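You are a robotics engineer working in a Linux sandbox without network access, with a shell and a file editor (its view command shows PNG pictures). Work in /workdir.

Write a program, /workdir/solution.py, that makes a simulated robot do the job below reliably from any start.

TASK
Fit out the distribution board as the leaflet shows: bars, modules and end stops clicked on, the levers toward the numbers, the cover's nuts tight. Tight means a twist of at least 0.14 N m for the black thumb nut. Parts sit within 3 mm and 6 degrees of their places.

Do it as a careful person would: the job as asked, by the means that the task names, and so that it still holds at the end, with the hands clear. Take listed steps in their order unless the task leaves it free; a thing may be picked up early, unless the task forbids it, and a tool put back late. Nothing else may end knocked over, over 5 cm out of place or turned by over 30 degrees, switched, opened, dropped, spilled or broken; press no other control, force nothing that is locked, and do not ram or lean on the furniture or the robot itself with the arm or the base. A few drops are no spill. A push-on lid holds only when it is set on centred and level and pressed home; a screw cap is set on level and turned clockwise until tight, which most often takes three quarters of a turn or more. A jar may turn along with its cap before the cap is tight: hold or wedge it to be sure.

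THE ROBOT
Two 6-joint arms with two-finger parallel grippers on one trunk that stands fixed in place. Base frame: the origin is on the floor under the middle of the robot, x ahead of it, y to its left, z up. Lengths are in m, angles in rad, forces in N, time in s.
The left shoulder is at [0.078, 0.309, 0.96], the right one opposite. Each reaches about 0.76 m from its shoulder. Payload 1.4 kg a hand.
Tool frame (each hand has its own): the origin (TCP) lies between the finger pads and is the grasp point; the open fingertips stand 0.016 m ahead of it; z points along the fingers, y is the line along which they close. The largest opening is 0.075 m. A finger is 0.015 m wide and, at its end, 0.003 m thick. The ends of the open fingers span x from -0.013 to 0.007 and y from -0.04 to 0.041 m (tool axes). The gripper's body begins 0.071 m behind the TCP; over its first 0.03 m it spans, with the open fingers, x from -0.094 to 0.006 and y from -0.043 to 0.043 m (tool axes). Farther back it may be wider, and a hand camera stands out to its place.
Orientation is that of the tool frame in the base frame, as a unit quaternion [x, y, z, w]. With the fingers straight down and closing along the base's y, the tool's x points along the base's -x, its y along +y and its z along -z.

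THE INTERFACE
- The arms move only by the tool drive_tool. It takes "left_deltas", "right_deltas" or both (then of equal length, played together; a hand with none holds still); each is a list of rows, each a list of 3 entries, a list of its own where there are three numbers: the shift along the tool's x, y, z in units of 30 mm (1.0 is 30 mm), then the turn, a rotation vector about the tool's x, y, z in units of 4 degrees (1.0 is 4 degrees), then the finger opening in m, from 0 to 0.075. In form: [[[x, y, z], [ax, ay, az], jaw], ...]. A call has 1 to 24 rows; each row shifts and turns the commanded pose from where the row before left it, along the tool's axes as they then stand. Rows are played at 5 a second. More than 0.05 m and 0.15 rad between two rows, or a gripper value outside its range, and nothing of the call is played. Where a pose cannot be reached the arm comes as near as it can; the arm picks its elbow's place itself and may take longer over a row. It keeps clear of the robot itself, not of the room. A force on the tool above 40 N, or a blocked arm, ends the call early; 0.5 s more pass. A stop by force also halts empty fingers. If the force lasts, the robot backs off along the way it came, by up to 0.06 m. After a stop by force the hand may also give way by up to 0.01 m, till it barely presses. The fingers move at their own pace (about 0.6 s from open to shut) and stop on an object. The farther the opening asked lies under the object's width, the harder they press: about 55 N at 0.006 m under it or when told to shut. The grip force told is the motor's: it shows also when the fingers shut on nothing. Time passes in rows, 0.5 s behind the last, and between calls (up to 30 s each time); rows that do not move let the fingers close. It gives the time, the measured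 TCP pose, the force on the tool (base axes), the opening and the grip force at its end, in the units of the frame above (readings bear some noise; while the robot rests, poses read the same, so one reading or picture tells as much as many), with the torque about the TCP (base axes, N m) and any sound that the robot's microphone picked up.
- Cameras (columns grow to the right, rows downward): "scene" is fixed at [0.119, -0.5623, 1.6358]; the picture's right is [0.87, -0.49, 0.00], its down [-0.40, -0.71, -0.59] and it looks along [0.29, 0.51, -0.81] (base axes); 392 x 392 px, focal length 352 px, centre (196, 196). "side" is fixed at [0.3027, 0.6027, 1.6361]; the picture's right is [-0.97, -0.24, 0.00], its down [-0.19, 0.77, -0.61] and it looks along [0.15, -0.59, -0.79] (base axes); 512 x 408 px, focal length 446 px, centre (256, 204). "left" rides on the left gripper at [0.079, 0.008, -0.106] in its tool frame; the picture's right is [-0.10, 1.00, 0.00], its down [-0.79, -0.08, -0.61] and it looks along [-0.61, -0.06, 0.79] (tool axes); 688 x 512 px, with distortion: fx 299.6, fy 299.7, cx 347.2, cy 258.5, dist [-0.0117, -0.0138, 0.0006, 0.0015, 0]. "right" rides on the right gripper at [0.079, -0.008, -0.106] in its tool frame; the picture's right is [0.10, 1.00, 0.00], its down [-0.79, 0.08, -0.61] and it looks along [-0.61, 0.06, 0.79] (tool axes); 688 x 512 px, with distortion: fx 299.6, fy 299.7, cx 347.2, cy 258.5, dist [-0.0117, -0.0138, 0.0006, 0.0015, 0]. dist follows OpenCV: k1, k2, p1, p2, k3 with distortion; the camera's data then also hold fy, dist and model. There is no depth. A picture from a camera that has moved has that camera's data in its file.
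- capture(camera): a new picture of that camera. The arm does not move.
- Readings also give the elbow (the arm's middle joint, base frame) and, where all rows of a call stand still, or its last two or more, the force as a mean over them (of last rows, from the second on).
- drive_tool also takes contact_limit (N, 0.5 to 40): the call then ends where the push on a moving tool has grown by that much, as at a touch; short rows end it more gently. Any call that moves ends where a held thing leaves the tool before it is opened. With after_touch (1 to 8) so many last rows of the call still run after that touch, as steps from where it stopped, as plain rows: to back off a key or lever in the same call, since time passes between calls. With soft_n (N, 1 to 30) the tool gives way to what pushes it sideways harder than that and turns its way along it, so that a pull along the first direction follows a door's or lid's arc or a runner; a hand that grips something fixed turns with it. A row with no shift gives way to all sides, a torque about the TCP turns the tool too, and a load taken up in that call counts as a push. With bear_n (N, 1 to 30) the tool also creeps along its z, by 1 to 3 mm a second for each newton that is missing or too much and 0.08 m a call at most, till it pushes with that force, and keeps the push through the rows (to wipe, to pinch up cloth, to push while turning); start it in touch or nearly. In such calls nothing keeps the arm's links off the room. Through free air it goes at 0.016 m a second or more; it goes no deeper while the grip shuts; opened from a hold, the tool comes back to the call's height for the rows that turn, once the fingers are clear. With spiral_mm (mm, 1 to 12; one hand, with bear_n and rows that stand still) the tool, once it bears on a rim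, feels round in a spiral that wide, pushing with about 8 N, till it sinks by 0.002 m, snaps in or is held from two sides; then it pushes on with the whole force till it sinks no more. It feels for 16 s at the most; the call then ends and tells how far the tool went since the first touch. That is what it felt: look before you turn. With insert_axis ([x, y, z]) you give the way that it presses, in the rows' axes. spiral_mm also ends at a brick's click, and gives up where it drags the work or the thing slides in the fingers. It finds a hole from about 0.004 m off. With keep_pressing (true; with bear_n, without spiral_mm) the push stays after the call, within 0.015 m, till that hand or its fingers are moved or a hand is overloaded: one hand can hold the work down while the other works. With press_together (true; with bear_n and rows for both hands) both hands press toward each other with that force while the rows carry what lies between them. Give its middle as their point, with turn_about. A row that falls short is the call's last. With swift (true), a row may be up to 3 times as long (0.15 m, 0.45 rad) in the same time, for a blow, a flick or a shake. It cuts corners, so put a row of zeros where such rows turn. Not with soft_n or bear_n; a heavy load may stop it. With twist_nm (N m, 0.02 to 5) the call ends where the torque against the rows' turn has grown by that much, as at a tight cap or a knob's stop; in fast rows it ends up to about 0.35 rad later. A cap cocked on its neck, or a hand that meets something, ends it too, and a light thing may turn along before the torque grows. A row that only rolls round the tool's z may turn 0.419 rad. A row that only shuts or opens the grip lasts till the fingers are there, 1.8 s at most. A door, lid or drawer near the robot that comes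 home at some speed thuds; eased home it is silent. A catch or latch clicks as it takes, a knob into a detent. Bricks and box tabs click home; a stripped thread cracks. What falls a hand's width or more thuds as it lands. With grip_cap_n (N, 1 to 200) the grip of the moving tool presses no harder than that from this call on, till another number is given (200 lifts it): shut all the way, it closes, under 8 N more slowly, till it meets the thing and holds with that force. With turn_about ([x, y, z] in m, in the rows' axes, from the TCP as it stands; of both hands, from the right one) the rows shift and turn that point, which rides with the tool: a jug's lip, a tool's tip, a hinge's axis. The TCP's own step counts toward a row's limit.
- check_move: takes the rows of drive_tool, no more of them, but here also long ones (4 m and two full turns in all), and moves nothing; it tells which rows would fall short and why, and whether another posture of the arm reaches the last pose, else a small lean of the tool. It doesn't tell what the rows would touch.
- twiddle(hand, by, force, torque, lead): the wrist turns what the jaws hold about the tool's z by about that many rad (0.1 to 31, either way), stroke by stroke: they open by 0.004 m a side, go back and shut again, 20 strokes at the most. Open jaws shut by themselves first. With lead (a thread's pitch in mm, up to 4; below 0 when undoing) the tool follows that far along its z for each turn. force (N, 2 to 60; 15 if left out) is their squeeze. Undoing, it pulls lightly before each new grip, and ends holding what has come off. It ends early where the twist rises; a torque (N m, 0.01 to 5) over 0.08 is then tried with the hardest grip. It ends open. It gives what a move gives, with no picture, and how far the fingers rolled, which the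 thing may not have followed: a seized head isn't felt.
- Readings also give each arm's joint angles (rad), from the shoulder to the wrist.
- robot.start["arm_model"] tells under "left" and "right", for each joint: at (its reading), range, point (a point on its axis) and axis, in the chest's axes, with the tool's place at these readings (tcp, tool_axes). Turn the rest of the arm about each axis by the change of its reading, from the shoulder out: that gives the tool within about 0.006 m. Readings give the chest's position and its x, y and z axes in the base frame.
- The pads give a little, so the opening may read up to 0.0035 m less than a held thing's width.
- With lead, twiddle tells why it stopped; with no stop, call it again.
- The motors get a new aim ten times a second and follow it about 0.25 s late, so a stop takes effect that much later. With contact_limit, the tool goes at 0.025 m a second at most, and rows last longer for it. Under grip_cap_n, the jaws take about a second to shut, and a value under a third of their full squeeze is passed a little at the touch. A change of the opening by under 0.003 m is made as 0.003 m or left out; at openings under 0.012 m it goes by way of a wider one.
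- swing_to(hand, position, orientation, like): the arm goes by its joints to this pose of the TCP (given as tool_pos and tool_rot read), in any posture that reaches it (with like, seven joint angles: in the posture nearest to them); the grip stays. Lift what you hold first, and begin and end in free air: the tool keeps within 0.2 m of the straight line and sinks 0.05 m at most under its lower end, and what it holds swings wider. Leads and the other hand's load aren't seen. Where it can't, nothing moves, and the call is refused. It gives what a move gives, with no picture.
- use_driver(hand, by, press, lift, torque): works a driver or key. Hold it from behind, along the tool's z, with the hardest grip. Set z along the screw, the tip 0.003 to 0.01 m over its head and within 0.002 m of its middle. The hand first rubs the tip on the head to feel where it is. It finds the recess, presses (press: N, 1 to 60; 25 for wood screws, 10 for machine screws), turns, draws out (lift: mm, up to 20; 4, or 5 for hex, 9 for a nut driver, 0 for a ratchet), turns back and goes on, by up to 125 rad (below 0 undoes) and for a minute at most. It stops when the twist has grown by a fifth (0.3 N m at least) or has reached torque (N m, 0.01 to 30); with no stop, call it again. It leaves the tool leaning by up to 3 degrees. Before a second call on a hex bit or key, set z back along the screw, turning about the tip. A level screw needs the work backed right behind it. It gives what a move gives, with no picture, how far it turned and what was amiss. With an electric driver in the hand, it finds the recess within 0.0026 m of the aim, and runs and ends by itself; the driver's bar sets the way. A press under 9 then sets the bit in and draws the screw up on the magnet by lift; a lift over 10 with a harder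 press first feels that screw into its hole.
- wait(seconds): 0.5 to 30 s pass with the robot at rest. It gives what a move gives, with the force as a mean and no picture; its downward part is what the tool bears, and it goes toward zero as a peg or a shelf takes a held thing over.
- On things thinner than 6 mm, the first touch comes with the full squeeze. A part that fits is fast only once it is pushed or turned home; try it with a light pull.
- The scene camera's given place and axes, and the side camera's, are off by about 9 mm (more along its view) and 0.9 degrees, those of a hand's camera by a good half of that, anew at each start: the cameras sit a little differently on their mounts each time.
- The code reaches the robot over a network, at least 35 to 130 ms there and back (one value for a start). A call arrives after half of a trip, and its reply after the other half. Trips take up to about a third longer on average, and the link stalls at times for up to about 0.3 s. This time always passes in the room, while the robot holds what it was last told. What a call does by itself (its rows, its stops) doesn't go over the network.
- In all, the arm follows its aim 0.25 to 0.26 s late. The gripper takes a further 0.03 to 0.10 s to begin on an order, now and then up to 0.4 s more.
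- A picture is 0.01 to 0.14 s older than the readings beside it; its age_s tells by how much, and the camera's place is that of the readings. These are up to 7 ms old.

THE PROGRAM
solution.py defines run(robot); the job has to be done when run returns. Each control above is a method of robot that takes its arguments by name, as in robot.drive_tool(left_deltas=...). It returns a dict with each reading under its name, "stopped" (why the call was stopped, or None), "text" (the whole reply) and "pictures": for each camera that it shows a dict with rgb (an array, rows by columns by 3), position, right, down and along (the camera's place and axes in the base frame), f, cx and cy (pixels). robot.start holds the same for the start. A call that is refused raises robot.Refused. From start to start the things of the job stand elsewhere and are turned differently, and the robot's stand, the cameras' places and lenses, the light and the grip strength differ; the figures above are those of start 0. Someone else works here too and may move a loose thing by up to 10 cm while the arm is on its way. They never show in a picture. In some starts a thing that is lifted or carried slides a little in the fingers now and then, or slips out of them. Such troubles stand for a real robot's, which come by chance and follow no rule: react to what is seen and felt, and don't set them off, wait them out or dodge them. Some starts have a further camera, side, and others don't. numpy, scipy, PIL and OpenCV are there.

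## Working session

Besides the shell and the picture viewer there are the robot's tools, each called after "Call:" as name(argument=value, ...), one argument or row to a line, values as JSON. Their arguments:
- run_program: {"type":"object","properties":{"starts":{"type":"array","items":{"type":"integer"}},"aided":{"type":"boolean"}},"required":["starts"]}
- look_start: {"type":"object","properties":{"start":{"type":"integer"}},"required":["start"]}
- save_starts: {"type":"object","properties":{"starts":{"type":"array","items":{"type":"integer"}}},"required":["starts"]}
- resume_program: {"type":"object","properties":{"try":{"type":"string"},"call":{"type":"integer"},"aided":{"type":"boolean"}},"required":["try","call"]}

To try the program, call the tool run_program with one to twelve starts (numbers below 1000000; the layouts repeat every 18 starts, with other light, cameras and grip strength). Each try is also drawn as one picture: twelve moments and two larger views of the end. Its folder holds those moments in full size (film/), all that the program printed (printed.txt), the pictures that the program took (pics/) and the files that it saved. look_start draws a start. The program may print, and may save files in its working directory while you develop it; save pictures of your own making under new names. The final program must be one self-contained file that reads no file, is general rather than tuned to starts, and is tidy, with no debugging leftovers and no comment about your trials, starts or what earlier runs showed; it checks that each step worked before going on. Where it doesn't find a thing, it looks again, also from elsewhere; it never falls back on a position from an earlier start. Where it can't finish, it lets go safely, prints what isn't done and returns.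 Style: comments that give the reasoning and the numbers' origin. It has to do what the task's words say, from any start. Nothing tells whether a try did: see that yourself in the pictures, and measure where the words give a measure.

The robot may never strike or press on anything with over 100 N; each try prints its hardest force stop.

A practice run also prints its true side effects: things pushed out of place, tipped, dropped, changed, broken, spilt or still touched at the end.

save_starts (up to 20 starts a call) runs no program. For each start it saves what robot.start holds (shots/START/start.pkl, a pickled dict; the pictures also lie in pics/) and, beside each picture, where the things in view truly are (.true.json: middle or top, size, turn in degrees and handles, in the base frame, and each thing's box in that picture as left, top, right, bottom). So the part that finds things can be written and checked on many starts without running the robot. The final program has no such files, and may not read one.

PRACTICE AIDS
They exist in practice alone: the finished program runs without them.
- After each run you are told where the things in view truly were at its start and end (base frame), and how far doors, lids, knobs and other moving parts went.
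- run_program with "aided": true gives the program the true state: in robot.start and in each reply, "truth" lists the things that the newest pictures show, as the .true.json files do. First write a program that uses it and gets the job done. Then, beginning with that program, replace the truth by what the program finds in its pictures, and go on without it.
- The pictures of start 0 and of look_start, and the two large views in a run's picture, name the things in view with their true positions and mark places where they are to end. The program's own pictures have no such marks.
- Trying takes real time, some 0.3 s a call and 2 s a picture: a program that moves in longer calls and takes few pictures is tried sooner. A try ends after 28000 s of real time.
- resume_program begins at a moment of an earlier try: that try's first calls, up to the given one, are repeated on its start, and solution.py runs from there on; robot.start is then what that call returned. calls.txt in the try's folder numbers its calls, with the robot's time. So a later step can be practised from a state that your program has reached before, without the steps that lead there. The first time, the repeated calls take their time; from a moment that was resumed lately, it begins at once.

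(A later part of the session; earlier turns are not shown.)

```bash
cd /workdir && sed -n 252,275p src/i_scene.py && cat src/d_vision.py
```

```text
                            (("end stop", "cable entry", "thumb nut"), [])):
            self.search(views, [KINDS[name] for name in names] + more * tumbled, tumbled)
        self.search(views, list(KINDS.values()), tumbled, in_base=tumbled, enough=1.0)

    def locate(self, view, thing, shift=3.0, turn=4.0):
        """Measure a loose thing anew; it may be so many mm and degrees from where it is believed. Gives its score."""
        calibration, pivot, others = self.calibration, thing.middle(), self.others(thing)
        H = -calibration.sensitivity(view.arm.side, view.q, pivot)
        doubt = pose_doubt(thing, shift, turn)
        prior = H @ calibration.P @ H.T + doubt + spread(0.1, 0.05)
        found = fit(view, [thing], others, TABLE, pivot, prior)
        colours, shown = colour_match(view, Body(thing.shape, found.move @ thing.T), others)
        if found.score > 0.4 and found.score + colours > 0.9:
            calibration.learn(H, prior, found.twist, found.covariance)
            thing.T = twisted(thing.T, doubt @ np.linalg.solve(prior, found.twist), pivot)
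            if view.arm.other.held is thing:
                view.arm.other.grip = view.arm.other.first_grip = inv(view.arm.other.tool()) @ thing.T
            self.place_camera(view)
        if DEBUG: print('   locate', thing.kind.name, 'edges %.2f/%d colours %.2f shown %.2f' % (found.score, found.count, colours, shown), found.twist[:3] / MM, found.twist[3:] / DEG)
        return merit(thing, found.score, colours)

    def locate_offered(self, view):
        """Measure the thing in the other hand, which may have swivelled unseen by that hand's own camera."""
        giver, options = view.arm.other, []


# ---------------------------------------------------------------------------
# Fitting shapes to the edges of a picture
# ---------------------------------------------------------------------------
# Steps of log colour are split into brightness and two hues. Shadows and wood
# grain change mostly the brightness, so the hues count for more.
TO_FEATURES = np.array([[1 / 3, 1 / 3, 1 / 3], [1.6, -1.6, 0], [0.8, 0.8, -1.6]])
DARK = 14.0  # grey levels added before taking logarithms, about the grain of a dark patch


class View:
    """A picture with the camera's lens and its believed pose."""

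    def __init__(self, picture, T):
        self.rgb = np.asarray(picture["rgb"])
        self.smooth = cv2.GaussianBlur(self.rgb.astype(np.float32), (0, 0), 0.7)
        self.f = np.array([picture["f"], picture.get("fy", picture["f"])], float)
        # The given centre counts from the picture's corner, pixel indices from the first pixel's middle.
        self.centre = np.array([picture["cx"], picture["cy"]], float) - 0.5
        self.k = np.array(picture.get("dist", np.zeros(5)), float)
        self.size = np.array(self.rgb.shape[1::-1])
        self.T = T
        self.hand = []  # bodies that ride with the camera
        self.chances = None

    def distort(self, xy):
        x, y, k = xy[..., 0], xy[..., 1], self.k
        r2 = np.minimum(x * x + y * y, 4.0)
        s = 1 + r2 * (k[0] + r2 * (k[1] + r2 * k[4]))
        return np.stack([x * s + 2 * k[2] * x * y + k[3] * (r2 + 2 * x * x),
                         y * s + k[2] * (r2 + 2 * y * y) + 2 * k[3] * x * y], -1)

    def project(self, P):
        Q = (P - self.T[:3, 3]) @ self.T[:3, :3]
        return self.distort(Q[..., :2] / np.maximum(Q[..., 2:], 1e-3)) * self.f + self.centre

    def rays(self, uv):
        goal = (np.asarray(uv, float) - self.centre) / self.f
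        xy = goal.copy()
        for _ in range(5):
            xy += goal - self.distort(xy)
        d = np.concatenate([xy, np.ones(xy.shape[:-1] + (1,))], -1) @ self.T[:3, :3].T
        return d / np.linalg.norm(d, axis=-1, keepdims=True)

    def inside(self, uv, border=3):
        return ((uv >= border) & (uv <= self.size - 1 - border)).all(-1)

    def sample(self, uv, image=None):
        uv = np.asarray(uv, np.float32)
        return cv2.remap(self.smooth if image is None else image, uv[..., 0], uv[..., 1], cv2.INTER_LINEAR,
                         borderMode=cv2.BORDER_REPLICATE)


class Edges:
    """The samples of some bodies' edges that should show in a view, with the colour step expected at each."""

    def __init__(self, view, bodies, others, table, limit=450):
        P = np.vstack([apply(b.T, b.shape.points) for b in bodies])
        tangent = np.vstack([b.shape.tangents @ b.T[:3, :3].T for b in bodies])
        self.index = np.arange(len(P))
        eye = view.T[:3, 3]
        ray = P - eye
        reach = np.linalg.norm(ray, axis=1)
        ray /= reach[:, None]
        side = np.cross(ray, tangent)
        sine = np.linalg.norm(side, axis=1)
        keep = np.nonzero(view.inside(view.project(P), 5) & (sine > 0.25) & (ray @ view.T[:3, 2] > 0.3))[0]
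        if len(keep) > 4 * limit:
            keep = keep[np.random.default_rng(0).permutation(len(keep))[:4 * limit]]
        P, tangent, ray, reach, side = P[keep], tangent[keep], ray[keep], reach[keep], side[keep] / sine[keep, None]
        n = len(P)
        # Look half a pixel to either side of each sample.
        both = np.vstack([ray - side * 0.5 / view.f[0], ray + side * 0.5 / view.f[0]])
        dist, paint, normal, owner = cast(list(bodies) + list(others) + view.hand, eye, both, table)
        dist, paint, owner = dist.reshape(2, n), paint.reshape(2, n), owner.reshape(2, n)
        normal = normal.reshape(2, n, 3)
        slack = 1.0 * MM + 0.006 * reach
        mine = (owner >= 0) & (owner < len(bodies)) & (np.abs(dist - reach) < slack)
        visible = mine.any(0) & (dist.min(0) > reach - slack) & (paint != PAINT["unknown"]).all(0)
        # Light comes mostly from above, so tops are brighter than sides.
        shade = 0.68 + 0.32 * (normal @ table[:3, 2])
        look = np.log(PALETTE[paint] * shade[..., None] + DARK) @ TO_FEATURES.T
        step = look[1] - look[0]
        same = paint[0] == paint[1]
        corner = (np.einsum("ij,ij->i", normal[0], normal[1]) < 0.6) | (np.abs(dist[0] - dist[1]) > 3 * slack)
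        size = np.linalg.norm(step, axis=1)
        # Where only the lighting tells two faces apart, or one is shiny, either may be the brighter.
        shiny = np.isin(paint, [PAINT["rail"], PAINT["steel"]]).any(0) & (paint != PAINT["slot"]).all(0)
        # The same goes for an outline against the room beyond the table.
        room = ((owner < 0) & (dist > reach + 0.35)).any(0)
        self.unsigned = (size < 0.2) | shiny & (np.linalg.norm(step[:, 1:], axis=1) < 0.3) | room
        step[self.unsigned] = (0.15, 0, 0)
        chosen = np.nonzero(visible & (~same | corner & (paint[0] != PAINT["finger"])))[0]
        if len(chosen) > limit:
            chosen = chosen[np.random.default_rng(0).permutation(len(chosen))[:limit]]
        self.index, self.unsigned, self.step = keep[chosen], self.unsigned[chosen], step[chosen]
        self.P, self.side, self.tangent = P[chosen], side[chosen], tangent[chosen]
        self.paint = paint[:, chosen]
        self.size = np.linalg.norm(self.step, axis=1)
        self.weight = np.where((same[chosen] | self.unsigned) & ~room[chosen], 0.4, 1.0)

    def __len__(self):
        return len(self.P)

    def in_picture(self, view, P):
        """Pixels of the samples, the edges' normals there and pixels per metre across them."""
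        uv = view.project(P)
        along = view.project(P + 1e-4 * self.tangent) - uv
        along /= np.linalg.norm(along, axis=1, keepdims=True) + 1e-12
        normal = np.stack([-along[:, 1], along[:, 0]], 1)
        gain = np.einsum("ij,ij->i", view.project(P + 1e-4 * self.side) - uv, normal) / 1e-4
        return uv, normal * np.sign(gain)[:, None], np.abs(gain)

    def strength(self, change):
        """How well measured steps of log colour (samples along the first axis) agree with the expected ones, -1 to 1."""
        shape = (len(self),) + (1,) * (change.ndim - 2)
        direction = (self.step / self.size[:, None]) @ TO_FEATURES
        s = np.einsum("i...k,ik->i...", change, direction.astype(np.float32))
        s = np.where(self.unsigned.reshape(shape), np.abs(s), s)
        return s / (np.abs(s) + (0.06 + 0.22 * self.size).reshape(shape))

    def measure(self, view, P, span):
        """Look across each edge for the step: offsets in pixels, their strengths, and the pixels per metre."""
        uv, normal, gain = self.in_picture(view, P)
        offsets = np.arange(-math.ceil(span) - 2, math.ceil(span) + 2.01, 0.5)
        line = uv[:, None] + offsets[:, None] * normal[:, None]
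        along = normal[:, None, ::-1] * (1.1, -1.1)
        colour = (view.sample(line) + view.sample(line + along) + view.sample(line - along)) / 3
        logs = np.log(colour + DARK)
        score = self.strength(logs[:, 6:] - logs[:, :-6])
        offsets = offsets[3:-3]
        peak = (score[:, 1:-1] >= score[:, :-2]) & (score[:, 1:-1] > score[:, 2:])
        k = np.where(peak, score[:, 1:-1] * np.exp(-0.5 * (offsets[1:-1] / (0.8 * span)) ** 2), -1).argmax(1) + 1
        rows = np.arange(len(k))
        found = np.where(peak[rows, k - 1] & view.inside(uv), np.maximum(score[rows, k], 0), 0)
        # Logarithms would pull a blurred edge toward its dark side: place it by the plain colours.
        jump = colour[rows, k + 6] - colour[rows, k]
        slope = np.einsum("ijk,ik->ij", colour[:, 2:] - colour[:, :-2], jump)
        window = k[:, None] + np.arange(0, 5)
        window = np.clip(window + (slope[rows[:, None], window].argmax(1) - 2)[:, None], 0, slope.shape[1] - 1)
        mass = slope[rows[:, None], window]
        mass = np.maximum(mass - 0.9 * np.maximum(mass.min(1, keepdims=True), 0), 0) + 1e-9
        place = (mass * window).sum(1) / mass.sum(1)
        return offsets[0] + 0.5 * (place - 2), found, gain


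class Fit:
    """A rigid correction of some bodies: the move, its covariance about the pivot, and how well the edges agree."""

    def __init__(self, twist, pivot, covariance, score, count):
        self.twist, self.move = twist, twisted(np.eye(4), twist, pivot)
        self.covariance, self.score, self.count = covariance, score, count


def coarse_search(view, edges, pivot, prior):
    """Try moves drawn from the prior, narrowing on the best; gives the twist whose edges agree best."""
    pick = np.random.default_rng(1).permutation(len(edges))[:140]
    few = object.__new__(Edges)
    few.__dict__ = {name: (value if name == "paint" else value[pick]) for name, value in edges.__dict__.items()}
    uv, normal, _ = few.in_picture(view, few.P)
    arm = few.P - pivot
    moves = [np.tile(e, (len(arm), 1)) for e in np.eye(3)] + [np.cross(e, arm) for e in np.eye(3)]
    flow = np.stack([(view.project(few.P + 1e-4 * m) - uv) / 1e-4 for m in moves], -1)
    # Modes of the prior, scaled so that a unit of each moves the picture by one pixel.
    root = np.linalg.cholesky(prior + 1e-14 * np.eye(6))
    _, spread, modes = np.linalg.svd(flow.reshape(-1, 6) @ root / math.sqrt(len(arm)), full_matrices=False)
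    basis = root @ modes.T / spread
    if spread[0] < 1.5:
        return np.zeros(6)
    rng = np.random.default_rng(2)
    best = np.zeros((1, 6))
    for width, blur, count in ((1e9, 2.0, 900), (5.0, 1.5, 500), (2.5, 1.0, 300)):
        if width > 1e8 and spread[0] < 5:
            continue
        tries = best[rng.integers(len(best), size=count)]
        tries[len(best):] += rng.normal(size=(count - len(best), 6)) * np.minimum(1.2 * spread, width)
        tries[:len(best)] = best
        at = uv[:, None] + np.einsum("ijk,nk->inj", flow @ basis, tries)
        low, high = np.clip([at.min((0, 1)) - 8, at.max((0, 1)) + 8], 0, view.size - 2).astype(int)
        logs = np.log(cv2.GaussianBlur(view.smooth[low[1]:high[1] + 2, low[0]:high[0] + 2], (0, 0), blur) + DARK)
        reach = (1.3 * blur + 0.5) * normal[:, None]
        change = view.sample(at - low + reach, logs) - view.sample(at - low - reach, logs)
        score = (few.strength(change) * view.inside(at, 1)).T @ few.weight / few.weight.sum()
        score -= 0.01 * ((tries / spread) ** 2).sum(1)
        best = tries[np.argsort(-score)[:8]]
    return basis @ best[0]


def fit(view, bodies, others, table, pivot, prior, carry=False, start=None, search=None):
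    """Move the bodies as one so that their edges match the picture.

    prior is the covariance of the twist about the pivot. The search begins at the twist `start` and is as wide as the
    covariance `search`, if these are given. With carry, the doubt lies in the camera's pose, so the other bodies and
    the table move along.
    """
    twist = np.zeros(6) if start is None else start
    information = np.linalg.inv(prior + 1e-14 * np.eye(6))
    covariance, score, edges = prior, 0.0, []
    for stage, spans in enumerate(((), (5, 3.5), (2.5, 2, 2))):
        move = twisted(np.eye(4), twist, pivot)
        around = [Body(b.shape, move @ b.T) for b in others] if carry else others
        edges = Edges(view, [Body(b.shape, move @ b.T) for b in bodies], around, move @ table if carry else table)
        if len(edges) < 8:
            return Fit(np.zeros(6), pivot, prior, 0.0, len(edges))
        if stage == 0:
            twist = twist + coarse_search(view, edges, pivot + twist[:3], prior if search is None else search)
        home = apply(inv(move), edges.P)
        for span in spans:
            P = apply(twisted(np.eye(4), twist, pivot), home)
            offset, found, gain = edges.measure(view, P, span)
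            J = np.hstack([edges.side, np.cross(P - pivot - twist[:3], edges.side)]) * gain[:, None]
            step = np.zeros(6)
            for _ in range(4):
                # Errors of 0.6 px, shared by neighbouring samples, so that many count as at most 60.
                w = edges.weight * found ** 2 / (1 + ((offset - J @ step) / (0.3 * span)) ** 2) ** 2
                w *= 2.5 / 0.6 ** 2 * min(1.0, 60 / max(w.sum() * 2.5, 1))
                covariance = np.linalg.inv(J.T @ (J * w[:, None]) + information)
                step = covariance @ (J.T @ (w * offset) - information @ twist)
            twist = twist + step
            agree = np.minimum(found / 0.5, 1) * np.exp(-0.5 * ((offset - J @ step) / 0.9) ** 2)
            score = float(agree @ edges.weight / edges.weight.sum())
    return Fit(twist, pivot, covariance, score, len(edges))


def spread(shift, turn, about=None, pivot=None):
    """Covariance of a twist about the pivot, from standard deviations (mm, degrees) of one about another point."""
    S = np.diag(np.concatenate([np.broadcast_to(shift, 3) * MM, np.broadcast_to(turn, 3) * DEG]) ** 2)
    return S if about is None else moved_covariance(S, about, pivot)


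def moved_covariance(S, about, pivot):
    A = np.eye(6)
    A[:3, 3:] = -skew(pivot - about)
    return A @ S @ A.T


# ---------------------------------------------------------------------------
# Colours
# ---------------------------------------------------------------------------
# Each family: its paints, and the mean and spread of log(red/green), log(green/blue) and log brightness,
# once the picture is balanced on the wood.
FAMILIES = {
    "wood": (("wood", "stand"), (0.28, 0.45, 4.75), (0.06, 0.09, 0.35)),
    "white": (("plastic", "paper", "rail", "steel"), (0.06, 0.09, 5.2), (0.07, 0.1, 0.4)),
    "grey": (("grey", "tab", "rib", "slot"), (0.0, -0.01, 4.6), (0.06, 0.08, 0.3)),
    "black": (("black", "charcoal", "hole", "finger"), (0.05, 0.05, 3.75), (0.12, 0.14, 0.38)),
    "red": (("red", "orange"), (1.0, 0.12, 4.5), (0.3, 0.15, 0.4)),
    "yellow": (("yellow",), (0.2, 1.0, 4.7), (0.1, 0.25, 0.5)),
    "brass": (("brass",), (0.1, 0.6, 5.2), (0.1, 0.25, 0.5)),
    "blue": (("blue",), (-0.42, -0.5, 4.6), (0.18, 0.2, 0.5)),
    "green": (("green",), (-0.7, 0.5, 4.5), (0.28, 0.2, 0.5)),
    "copper": (("copper",), (0.64, 0.7, 4.35), (0.14, 0.2, 0.45)),
}
FAMILY = np.array([next((k for k, f in enumerate(FAMILIES.values()) if paint in f[0]), -1) for paint in COLOURS])
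WOOD, WHITE, GREY, BLACK, RED, YELLOW, BRASS, BLUE, GREEN, COPPER = range(10)


def colour_chances(view):
    """For each family, a picture of how well (0 to 255) each pixel suits it."""
    if view.chances is None:
        logs = np.log(view.smooth + 6)
        look = np.dstack([logs[..., 0] - logs[..., 1], logs[..., 1] - logs[..., 2], logs.mean(2)])
        _, wood, width = FAMILIES["wood"]
        few = np.ascontiguousarray(look[::4, ::4])
        wooden = (np.abs(few - wood) < (0.18, 0.22, 1.2)).all(2)
        if wooden.sum() > 300:
            usual = np.median(few[wooden], 0)
            # The light falls unevenly: the wood round about tells how bright it is at each place.
            share = cv2.GaussianBlur(wooden.astype(np.float32), (0, 0), 7)
            light = cv2.GaussianBlur((few[..., 2] - usual[2]) * wooden, (0, 0), 7) / (share + 0.03)
            look += (wood - usual).astype(np.float32)
            look[..., 2] -= 0.8 * cv2.resize(light, tuple(view.size.tolist()))
        chances = np.array([(1 + (((look - np.float32(mean)) / np.float32(width)) ** 2).sum(2) / 12) ** -7.5
                            * np.float32(2e-3 / np.prod(width)) for _, mean, width in FAMILIES.values()])
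        chances[BRASS] *= 0.1
        chances /= chances.sum(0) + 1e-4
        # Brass mirrors its surroundings, and blur washes the colour out of narrow strips.
        chances[BRASS] += chances[YELLOW] + 0.65 * chances[[WOOD, WHITE, GREY, COPPER]].sum(0)
        for family in (BLUE, GREEN):
            chances[family] = cv2.dilate(chances[family], np.ones((3, 3), np.uint8))
        # White, grey and black differ only in brightness, which shade and sheen confuse.
        white, grey, black = chances[[WHITE, GREY, BLACK]]
        chances[[WHITE, GREY, BLACK]] = white + 0.7 * grey, grey + 0.5 * white + 0.3 * black, black + 0.6 * grey + 0.12 * white
        view.chances = (255 * chances).astype(np.uint8)
    return view.chances


def colour_match(view, body, others):
    """How well the colours in the body's outline agree with its paints (0 to 1), and how much of it shows (0 to 1)."""
    uv = view.project(apply(body.T, body.shape.corners))
    low, high = np.clip([uv.min(0), uv.max(0)], -200, view.size + 200)
    step = max(1.0, math.sqrt(max(np.prod(high - low), 1) / 1200))
    uv = np.mgrid[low[0]:high[0]:step, low[1]:high[1]:step].reshape(2, -1).T
    if len(uv) == 0 or (body.middle() - view.T[:3, 3]) @ view.T[:3, 2] < 0.02:
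        return 0.0, 0.0
    rays = view.rays(uv)
    alone = cast([body], view.T[:3, 3], rays, TABLE)[3] == 0
    uv, rays = uv[alone & view.inside(uv)], rays[alone & view.inside(uv)]
    _, paint, normal, owner = cast([body] + list(others) + view.hand, view.T[:3, 3], rays, TABLE)
    uv, family = np.round(uv[owner == 0]).astype(int), FAMILY[paint[owner == 0]]
    if len(uv) == 0:
        return 0.0, 0.0
    # A small patch of colour tells as much as a larger white face: weigh each family by the root of its area.
    weight = 1 / np.sqrt(np.bincount(family)[family])
    chances = colour_chances(view)[:, uv[:, 1], uv[:, 0]]
    # Against the light, a white or grey side may look black.
    shaded = (normal[owner == 0, 2] < 0.7) * np.select([family == WHITE, family == GREY], [0.5, 0.8])
    suits = np.maximum(chances[family, np.arange(len(uv))], shaded * chances[BLACK])
    return float(suits @ weight / weight.sum() / 255), len(uv) / alone.sum()
```

```bash
cd /workdir && cat dev/full.py dev/final.py dev/head.txt; cat dev/dv.py | head -230
```

```text
import sys; sys.path.insert(0,'/workdir/dev'); import build; lib=build.load(); globals().update({k:v for k,v in vars(lib).items() if not k.startswith('__')})
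lib.DEBUG=1
@logged
def run(robot): dev_run(robot,per_part=400)
"""python dev/final.py : write the self-contained solution to final/solution.py"""
import re,sys,os,ast,builtins
sys.path.insert(0,'/workdir/dev'); import build
L=[l for l in build.source().split('\n') if not re.match(r'\s*if DEBUG\b',l) and not re.match(r'\s*(thing|again)\.score = score$',l)]
s='\n'.join(L); assert 'DEBUG' not in s
os.makedirs('/workdir/final',exist_ok=True); open('/workdir/final/solution.py','w').write(s)
tree=ast.parse(s); used={}; made=set(dir(builtins))
for n in ast.walk(tree):
    if isinstance(n,ast.Name): 
        if isinstance(n.ctx,ast.Load): used[n.id]=1
        else: made.add(n.id)
    elif isinstance(n,(ast.FunctionDef,ast.ClassDef)): made.add(n.name)
    elif isinstance(n,ast.arg): made.add(n.arg)
    elif isinstance(n,ast.alias): made.add((n.asname or n.name).split('.')[0])
    elif isinstance(n,ast.ExceptHandler) and n.name: made.add(n.name)
attrs={n.attr for n in ast.walk(tree) if isinstance(n,ast.Attribute) and isinstance(n.ctx,ast.Load)}
print('lines',len(L),'undefined',set(used)-made)
print('unused',sorted(x for x in made-set(dir(builtins))-set(used)-attrs))
print('unused attrs',sorted({n.attr for n in ast.walk(tree) if isinstance(n,ast.Attribute) and isinstance(n.ctx,ast.Store)}-attrs))
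for f in ast.walk(tree):
    if isinstance(f,ast.FunctionDef):
        st={n.id for n in ast.walk(f) if isinstance(n,ast.Name) and isinstance(n.ctx,ast.Store)}|{a.arg for a in f.args.args}; ld={n.id for n in ast.walk(f) if isinstance(n,ast.Name) and isinstance(n.ctx,ast.Load)}
        if st-ld-{'_','self'}: print('  local unused in',f.name,st-ld-{'_','self'})
print('long lines',[(i+1,len(l)) for i,l in enumerate(L) if len(l)>140])
import sys; sys.path.insert(0,'/workdir/dev'); import build; lib=build.load(); globals().update({k:v for k,v in vars(lib).items() if not k.startswith('__')})
"""development helpers"""
import sys,pickle,glob,os,time
for _f in sorted(glob.glob('/workdir/src/[a-y]_*.py')): exec(compile(open(_f).read(),_f,'exec'))
DEBUG=False
np.set_printoptions(precision=3,suppress=True,linewidth=170)
def cam_pose(p): 
    U,_,V=np.linalg.svd(np.column_stack([p['right'],p['down'],p['along']])); return pose(p['position'],U@V)
def grid(ims,n):
    ims=list(ims); h=max(i.shape[0] for i in ims); w=max(i.shape[1] for i in ims)
    ims=[cv2.copyMakeBorder(i,0,h-i.shape[0],0,w-i.shape[1],0) for i in ims]
    while len(ims)%n: ims.append(np.zeros_like(ims[0]))
    return np.vstack([np.hstack(ims[i:i+n]) for i in range(0,len(ims),n)])
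def overlay(view,bodies,others,table,size=None,s=2,label='',pad=25,gamma=1.0,full=False):
    es=[Edges(view,[b],[o for o in list(bodies)+list(others) if o is not b],table,limit=3000) for b in bodies]
    uv=np.vstack([view.project(e.P) for e in es])
    x0=y0=0; x1,y1=view.size
    if len(uv) and not full:
        x0,y0=np.maximum(uv.min(0)-pad,0).astype(int); x1,y1=np.minimum(uv.max(0)+pad,view.size).astype(int)
    if size: s=min(size[0]/(x1-x0),size[1]/(y1-y0))
    im=np.ascontiguousarray(view.rgb[y0:y1,x0:x1,::-1])
    if gamma!=1: im=(255*(im/255.)**gamma).astype('u1')
    im=cv2.resize(im,None,fx=s,fy=s,interpolation=cv2.INTER_CUBIC)
    for e in es:
        if not len(e): continue
        uv,n,_=e.in_picture(view,e.P)
        for u,m in zip(uv,n):
            c=(u-[x0,y0]+0.5)*s-0.5; t=np.array([-m[1],m[0]])*2
            cv2.line(im,tuple(np.round((c-t)*16).astype(int)),tuple(np.round((c+t)*16).astype(int)),(255,0,255),1,cv2.LINE_AA,4)
    im=np.ascontiguousarray(im[::-1,::-1]); cv2.putText(im,label,(3,14),0,0.5,(0,255,255),1); return im
def rectify(view,T,xr,yr,z,res,grid_mm=10):
    """picture on plane z of frame T; X up, Y left (mm)"""
    xs=np.arange(xr[1],xr[0],-res); ys=np.arange(yr[1],yr[0],-res)
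    P=np.stack(np.broadcast_arrays(xs[:,None],ys[None,:],float(z)),-1)*MM
    uv=view.project(apply(T,P)).astype('f4'); im=cv2.remap(np.ascontiguousarray(view.rgb[...,::-1]),uv[...,0],uv[...,1],cv2.INTER_CUBIC)
    if grid_mm:
      for x in range(int(np.ceil(xr[0]/grid_mm))*grid_mm,int(xr[1]),grid_mm):
        cv2.putText(im,str(x),(0,int((xr[1]-x)/res)+4),0,0.35,(0,255,255))
        for y in range(int(np.ceil(yr[0]/grid_mm))*grid_mm,int(yr[1]),grid_mm): cv2.circle(im,(int(round((yr[1]-y)/res)),int(round((xr[1]-x)/res))),1,(255,0,255),-1)
      for y in range(int(np.ceil(yr[0]/grid_mm))*grid_mm,int(yr[1]),grid_mm): cv2.putText(im,str(y),(int((yr[1]-y)/res)-8,10),0,0.35,(0,255,255))
    return im
def refit_planes(shape,items,table,fixed=(),iters=4,sig=1.5,verbose=True,ps=0.01):
    """items: (view, T, others). Free offsets of all planes, with per-view poses. Prints changes."""
    nP=len(shape.planes); d=np.zeros(nP); tw=np.zeros((len(items),6))
    E=[Edges(v,[Body(shape,T)],o,(table if table is not None else T),limit=3000) for v,T,o in items]
    for it in range(iters):
        span=[4,3,2.5,2,2,2][it]; N=nP+6*len(items); rows=[];res=[];ws=[]
        for k,((v,T,o),e) in enumerate(zip(items,E)):
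            src=shape.source[e.index]; i1=shape.first[src[:,0]]+src[:,1]; i2=shape.first[src[:,0]]+src[:,2]
            A=np.stack([shape.planes[i1,:3],shape.planes[i2,:3]],1).astype(float); Ai=T[:3,:3]@np.linalg.pinv(A)
            P=e.P+Ai[:,:,0]*d[i1,None]+Ai[:,:,1]*d[i2,None]; P=apply(twisted(np.eye(4),tw[k],T[:3,3]),P)
            off,found,gain=e.measure(v,P,span); J=np.zeros((len(P),N)); r=np.arange(len(P))
            J[r,i1]=np.einsum('ij,ij->i',Ai[:,:,0],e.side)*gain; J[r,i2]=np.einsum('ij,ij->i',Ai[:,:,1],e.side)*gain
            J[:,nP+6*k:nP+6*k+6]=np.hstack([e.side,np.cross(P-T[:3,3],e.side)])*gain[:,None]
            rows.append(J); res.append(off); ws.append(found**2*e.weight*4)
        J=np.vstack(rows); r=np.concatenate(res); w0=np.concatenate(ws)
        pr=np.r_[np.full(nP,1/(sig*MM)**2),np.tile([1/ps**2]*3+[1/.03**2]*3,len(items))]
        for k,s in enumerate(shape.solids):
            sl=slice(shape.first[k],shape.first[k]+len(s.planes))
            if s.print_only: pr[sl][np.abs(s.planes[:,2])>.9]=1e10
        for k,n in fixed:
            s=shape.solids[k]; pr[shape.first[k]:shape.first[k]+len(s.planes)][np.abs(s.planes[:,:3]@n)>.9]=1e11
        x=np.r_[d,tw.ravel()]; st=np.zeros(N)
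        for _ in range(4):
            w=w0/(1+((r-J@st)/(0.35*span))**2)**2; H=J.T@(J*w[:,None])+np.diag(pr); st=np.linalg.solve(H,J.T@(w*r)-pr*x)
        x+=st; d=x[:nP]; tw=x[nP:].reshape(-1,6)
    sd=np.sqrt(np.diag(np.linalg.inv(H)))[:nP]; names=list(COLOURS)
    for k,s in enumerate(shape.solids):
        if s.smooth and len(s.planes)>8:
            sl=slice(shape.first[k],shape.first[k]+len(s.planes)); n=s.planes[:,:3]; m=np.abs(n[:,2])<.5
            W=1/sd[sl][m]; c=np.linalg.lstsq(np.c_[n[m,:2],np.ones(m.sum())]*W[:,None],d[sl][m]*W,rcond=None)[0]
            top=np.argmax(n[:,2]); print(k,names[s.paint],'rod centre',np.round((s.corners.mean(0)[:2]+c[:2])*1e3,1),'dr %.1f'%(c[2]*1e3),'top %.1f'%((s.corners[:,2].max()+d[sl][top])*1e3)); continue
        out=[]
        for ax in range(3):
            for sg in(-1,1):
                j=np.argmax(s.planes[:,ax]*sg); g=shape.first[k]+j
                out.append(('%6.1f'%(sg*(-s.planes[j,3]+d[g])*1e3))+('?' if sd[g]>0.6*MM else ' '))
        print('%2d %-8s'%(k,names[s.paint]),'x',out[0],out[1],'y',out[2],out[3],'z',out[4],out[5])
    return [twisted(T,t) for (v,T,o),t in zip(items,tw)]
def logged(fn):
    import traceback
    def run(robot):
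        sys.stdout=open('log.txt','w',buffering=1); t0=time.time()
        try: fn(robot)
        except Exception: traceback.print_exc(file=sys.stdout); sys.__stdout__.write('EXC\n')
        print('wall %.0f cpu %.0f'%(time.time()-t0,time.process_time()))
    return run
def make_arms(robot):
    cal=Calibration(); L,R=Arm(robot,'left',cal),Arm(robot,'right',cal); L.other,R.other=R,L; return cal,L,R
class Counted:
    """robot wrapper that counts calls and logs them"""
    def __init__(s,robot,n=0): s.__dict__.update(robot=robot,n=n,verbose=False,t=0)
    def __getattr__(s,k):
        v=getattr(s.robot,k)
        if not callable(v) or k=='Refused': return v
        def f(**kw):
            if s.n>s.__dict__.get('limit',1e9): raise Watchdog()
            s.n+=1; r=v(**kw); s.t=r.get('time_s',s.t); s.truth=r.get('truth',s.__dict__.get('truth'))
            extra={x:r[x] for x in r if not x.startswith(('left_','right_','chest','left joints allow','right joints allow','taken')) and x not in('time_s','text','pictures','stopped','truth','stops so far')}
            if extra or r.get('stopped'): print('   [call %d %s]'%(s.n,k),r.get('stopped'),extra)
            return r
        return f
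def _ids():
    d={'kind:'+k:v for k,v in KINDS.items()}; d.update({'shape:'+k:v.shape for k,v in KINDS.items()}); d.update(basekind=BASE_KIND,base=BASE,rest=REST); return d
def save_state(name,obj,robot):
    ids={id(v):k for k,v in _ids().items()}; ids[id(robot)]='robot'
    class P(pickle.Pickler):
        def persistent_id(s,o): return ids.get(id(o))
    P(open(name+'.state','wb')).dump((obj,robot.n)); print('STATE',name,'at call',robot.n,'t',robot.t)
def load_state(path,robot):
    ids=_ids(); ids['robot']=robot
    class U(pickle.Unpickler):
        def persistent_load(s,k): return ids[k]
    obj,robot.n=U(open(path,'rb')).load(); return obj
class Stub: pass
def offline(state,start):
    """load a state offline; gives (obj, viewer) where viewer(path, jaw) makes a View from a saved picture"""
    import json
    robot=Stub(); robot.start=pickle.load(open(f'/workdir/shots/{start}/start.pkl','rb'))
    o=load_state(state,robot); sc=o[0] if isinstance(o,tuple) else o
    cal,L,R=make_arms(robot); m0={'left':L.mount,'right':R.mount}
    def viewer(path,jaw):
        p=json.load(open(path.replace('.png','.json'))); p['rgb']=cv2.imread(path)[...,::-1].copy()
        a=[a for a in sc.arms if a.name in os.path.basename(path)][0]
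        a.q=inverse(a.side,camera_pose(p)@inv(m0[a.name]))[0]; a.width=jaw
        return sc.view(a,p)
    return o,viewer

def where(arm,S):
    d=inv(S)@arm.tool()@arm.grip; tr=[np.array(t['centre']) for t in arm.robot.__dict__.get('truth') or [] if arm.held and arm.held.kind.name.split()[-1] in t['name']]; tr=min(tr,key=lambda c:norm(c-arm.held.middle())) if tr else ''
    return 'off %s turn %s F %s w %.1f %s'%((d[:3,3]/MM).round(1),(rotvec(d[:3,:3])/DEG).round(1),arm.force,arm.width/MM,tr)
def show_steps(steps):
    return ' '.join('%s%s%d/%d'%(x.verb[:2],x.arm.name[0].upper(),round(np.degrees(np.arccos(np.clip(-(x.T@x.grasp@leaning(x.lean))[2,2],-1,1)))),round(x.width/MM))+'!'*bool(x.room<.01)+('~%d'%round(x.lean/DEG) if x.lean else '') for x in steps)
def debug_picture(scene,view):
    """remember the believed state with each picture, to draw overlays offline"""
    n=view.arm.robot.n
    st=dict(n=n,arm=view.arm.name,T=view.T,f=view.f,centre=view.centre,k=view.k,base=scene.base.T,things=[(t.kind.name,t.T,t.fitted,t.flat) for t in scene.things],hand=[b.T for b in view.hand],stand=[f.T for f in scene.fixtures],jpg=cv2.imencode('.jpg',view.rgb[...,::-1],[1,95])[1])
    pickle.dump(st,open('looks.pkl','ab')); print('   [look %d %s]'%(n,view.arm.name))
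def dev_run(robot,resume=None,first=0,last=99,per_part=170,go_on=0):
    """the job with checkpoints"""
    robot=Counted(robot)
    if not resume:
        d='/workdir/shots/'+os.getcwd().split('start')[-1]; os.makedirs(d,exist_ok=True)
        if not os.path.exists(d+'/start.pkl'): pickle.dump(dict(robot.start),open(d+'/start.pkl','wb'))
    scene=load_state(resume,robot) if resume else Scene(robot)
    if not resume and not begin(scene): return
    for k,(name,place) in list(enumerate(SEATS))[first:last]:
        print('=====',k,name); save_state('p%d'%k,scene,robot); robot.limit=robot.n+per_part
        try: ok=install(scene,KINDS[name],seat_of(scene,place))
        except Watchdog: ok=False; print('WATCHDOG')
        if not ok:
            print('GAVE UP',name); go_on-=1
            if go_on<0: break
    else: save_state('p%d'%(k+1),scene,robot)
    robot.limit=robot.n+80; leave(scene); print('END t=%.0f calls %d'%(robot.t,robot.n))
    return scene

def grip_change(a,b):
    d=b@inv(a); return '%s%s'%(((apply(d,PAD)-PAD)/MM).round(1),(rotvec(d[:3,:3])/DEG).round(1))
def record_move(commands,part,q_before,reply):
    import inspect
    who=[f.function for f in inspect.stack(0)[2:5]]
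    for a,qs in commands.items():
        pickle.dump(dict(n=a.robot.n,side=a.side,before=q_before[a],cmds=[qs[min(i,len(qs)-1)] for i in part],after=a.q,who=who,x=a.lag.x.copy(),held=a.held and a.held.kind.name,force=a.force,torque=a.torque,stopped=reply['stopped'],t=reply['time_s']),open('moves.pkl','ab'))
class Watchdog(Exception): pass

def truth_of(arm,thing,word,T=None):
    """true centre of the nearest thing with that word in its name, minus the believed one; board axes via the cover"""
    tr=arm.robot.__dict__.get('truth') or []
    c=[np.array(t['centre']) for t in tr if word in t['name']]
    return min(c,key=lambda x:norm(x-thing.middle())) if c else None

def strip_test(arm,nut):
    arm.set_jaw(0.005,grip_cap_n=200)
    for k in range(3):
        tools=[twisted(arm.tool(),np.r_[0,0,0,0,0,-k*4*DEG],nut.middle()) for k in range(1,5)]
        try: arm.follow([arm.motors(T) for T in tools],free=False)
        except Trouble as e: print('   *',e); break
        print('   * full grip twist %.2f'%(arm.torque+cross(arm.tool()[:3,3]-nut.middle(),arm.force))[2],[t['yaw'] for t in arm.robot.truth or [] if 'nut' in t['name']])

def upgrade(sc):
    sc.__dict__.setdefault('surveyed',True); sc.__dict__.setdefault('letdowns',[]); return sc
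_load_state=load_state
def load_state(path,robot): return upgrade(_load_state(path,robot))

def emulate_slips(chance):
    """practice only: open the jaws at a random row early in some carries, to try the recovery"""
    import inspect
    rng=np.random.default_rng(); G=globals(); real_play,real_grip,real_rows=play,grip,Arm.rows
    def grip_(arm,thing,step):
        arm.fate=int(rng.integers(3,24)) if step.verb=='pick' and rng.random()<chance else 10**9
        return real_grip(arm,thing,step)
    def rows_(arm,commands,jaw):
        r=real_rows(arm,commands,jaw)
        for x in r[arm.__dict__.get('open_at',99):]: x[2]=min(0.075,arm.holding+0.016)
        return r
    def play_(commands,**options):
        arm=next(iter(commands))
        if arm.held and inspect.stack(0)[2].function in('rise','travel'):
            qs=arm.within_limits(commands[arm]); k=arm.__dict__.get('fate',10**9)
            if k<min(len(qs),21):
                arm.open_at=k; arm.fate=10**9
                try: real_play({arm:(qs+qs[-1:]*3)[:k+3]})
                finally: arm.open_at=99
                arm.closed=1.0; print('DROP',arm.held.kind.name,arm.held.middle(),'height %.0f'%(height_of([arm.held])/MM),'call',arm.robot.n)
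                raise Trouble('the %s has slipped (emulated)'%arm.held.kind.name)
            arm.fate=max(0,k-len(qs))
        return real_play(commands,**options)
    G['play'],G['grip'],Arm.rows=play_,grip_,rows_

def pics_of(run):
    """call number -> picture file"""
    run=glob.glob('/workdir/runs/*%s'%run)[-1]
    pics=[p for n,p in sorted((int(os.path.basename(p).split('_')[0]),p) for p in glob.glob(f'{run}/pics/*.png')) if n]
    calls=[int(l.split()[0]) for l in open(run+'/calls.txt') if 'capture' in l]
    assert len(pics)==len(calls),(len(pics),len(calls))
    return dict(zip(calls,pics))
def survey_pics(run,after):
    P=pics_of(run); ns=[n for n in P if n>after]
    for i in range(len(ns)-11):
        if all(ns[i+2*k]+1==ns[i+2*k+1] for k in range(6)): return [P[n] for n in ns[i:i+12]],ns[i+11]

def after_drop(run,call):
    """the scene and the views of the first survey after a call; the state is the one saved after that survey"""
    d=glob.glob('/workdir/runs/*%s'%run)[-1]; pics,last=survey_pics(run,call)
    ns=sorted(int(os.path.basename(p)[1:-6]) for p in glob.glob(d+'/a*.state'))
    sc,viewer=offline(d+'/a%d.state'%max(n for n in ns if n<=call),int(d.split('start')[1]))
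    for a in sc.arms: a.held=None
    views=[]
    for l,r in zip(pics[::2],pics[1::2]):
        viewer(r,.05); views.append([viewer(l,.05),viewer(r,.05)])
```

```bash
cd /workdir && cat tmp/ctx.py tmp/sub.py; for d in runs/052_start1{20,21,23,24,25,26,27,28,29,30,31}; do echo $d; awk '/===== 18/{f=1} f' $d/log.txt | grep -E 'pressed|=====' | awk '{printf "%s %s %s %s | ", $3,$4,$5,$6} END {print ""}' | cut -c1-330; done
```

```text
"""python tmp/ctx.py RUNPREFIX 'regex' before after"""
import sys,glob,re
for f in sorted(glob.glob('runs/%s*/log.txt'%sys.argv[1])):
    L=[]; look=''
    for l in open(f):
        l=l.rstrip()
        if l.startswith('   [look'): look=l.split()[1]; continue
        if l.startswith(('STATE','   anchor')) or "'heard': 'snap'" in l or re.match(r'  [a-z]',l) and not l.startswith('  missing') and 'PROPPED' not in l and float(l.split()[-1])>1.4: continue
        L.append(look.rjust(4)+' '+re.sub(r' +',' ',l).replace('[ ','[')[:135])
    last=-1
    for i,l in enumerate(L):
        if re.search(sys.argv[2],l):
            a=max(i-int(sys.argv[3]),last+1)
            if a>last+1 or last<0: print('###',f.split('/')[1])
            last=i+int(sys.argv[4]); print('\n'.join(L[a:last+1]))
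def sub(f,a,b,n=1):
    f='/workdir/'+f; s=open(f).read(); assert a in s,(f,a); open(f,'w').write(s.replace(a,b) if n==0 else s.replace(a,b,n))
runs/052_start120
thumb nut   | [-2.4 -4.4 4.7] turn | [ 0.3 -4.6 4.7] | [-1.3 -1.4 3.6] turn | [-0.8 -1.5 3.6] turn | [-1.2 -2.1 4.4] turn | [-1.6 -1.6 3.7] turn | [-0.9 -0.4 1. ] | thumb nut   | [-0.5 0.7 0.5] turn | 
runs/052_start121
thumb nut   | [-0.6 2. -0.3] turn | thumb nut   | [ 0.6 -0. 3.5] | [1.7 1.5 4.3] turn | [3. 1.5 4.3] turn | [0.1 0.8 3.2] turn | [-0.6 -0.7 0.6] turn | 
runs/052_start123
thumb nut   | [ 0.7 0.6 -0.5] | thumb nut   | [ 2.1 -0.5 4.2] | [-0.7 -1.4 0. ] | 
runs/052_start124
thumb nut   | [-0.2 -0.2 0.5] turn | thumb nut   | [0.8 1.5 3.3] turn | [-0.2 0.3 0.4] turn | 
runs/052_start125
thumb nut   | [-1. 1. 1.4] turn | thumb nut   | [1.7 3.4 5. ] | [ 0.3 -0.4 3.6] | [-0.2 0.4 3.5] turn | [-0.7 -0. 1. ] | 
runs/052_start126
thumb nut   | [ 2.2 -1.3 4.6] | [-1.6 -0.4 0.4] turn | thumb nut   | [-0.8 -0.5 3.1] turn | [-1.3 -0.1 2.7] turn | [-2.7 -1.6 3.8] turn | [-3. -1.4 4.3] turn | [-2.3 -1.2 3.1] turn | [-1.4 -0.9 0.6] turn | 
runs/052_start127
thumb nut   | [ 1.6 -0.7 5.4] | [-1.7 0.9 1.4] turn | thumb nut   | [1.2 2.4 4.9] turn | [-1.2 1.7 1. ] | 
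runs/052_start128
thumb nut   | [ 2.1 -1.7 4.4] | [-2.1 0.5 0.3] turn | thumb nut   | [-1.7 1.2 6. ] | [-0.2 2.3 6.4] turn | [-2.4 0.8 2.4] turn | 
runs/052_start129
thumb nut   | [-2. 1.7 0.9] turn | thumb nut   | [-0. 1.1 2.2] turn | [-0.5 1.5 2.8] turn | [1.8 1.5 4.2] turn | [1.4 3.1 4.3] turn | [-0.4 0.9 0.3] turn | 
runs/052_start130
thumb nut   | [1.7 0.5 3.4] turn | [-0.6 0.4 -0. ] | thumb nut   | [-0.8 -1.2 1.2] turn | 
runs/052_start131
thumb nut   | [-0.3 0.4 0.1] turn | thumb nut   | [5.9 6.8 6. ] | [3.3 7. 6.2] turn | [4.1 5.6 6.2] turn | [2.8 5.1 6.3] turn | [0.5 4. 5.1] turn | [3.6 4.8 6.9] turn | [0.4 8. 4.7] turn | [-0.7 5.3 4.8] turn | [1.9 5.7 5.7] turn | [0.4 3.2 4.5] turn | [0.7 6.6 4.5] turn | [2.7 2.4 4.8] turn | [-1. 7.2 4.9] turn | [3.5 6. 5.4] t
```

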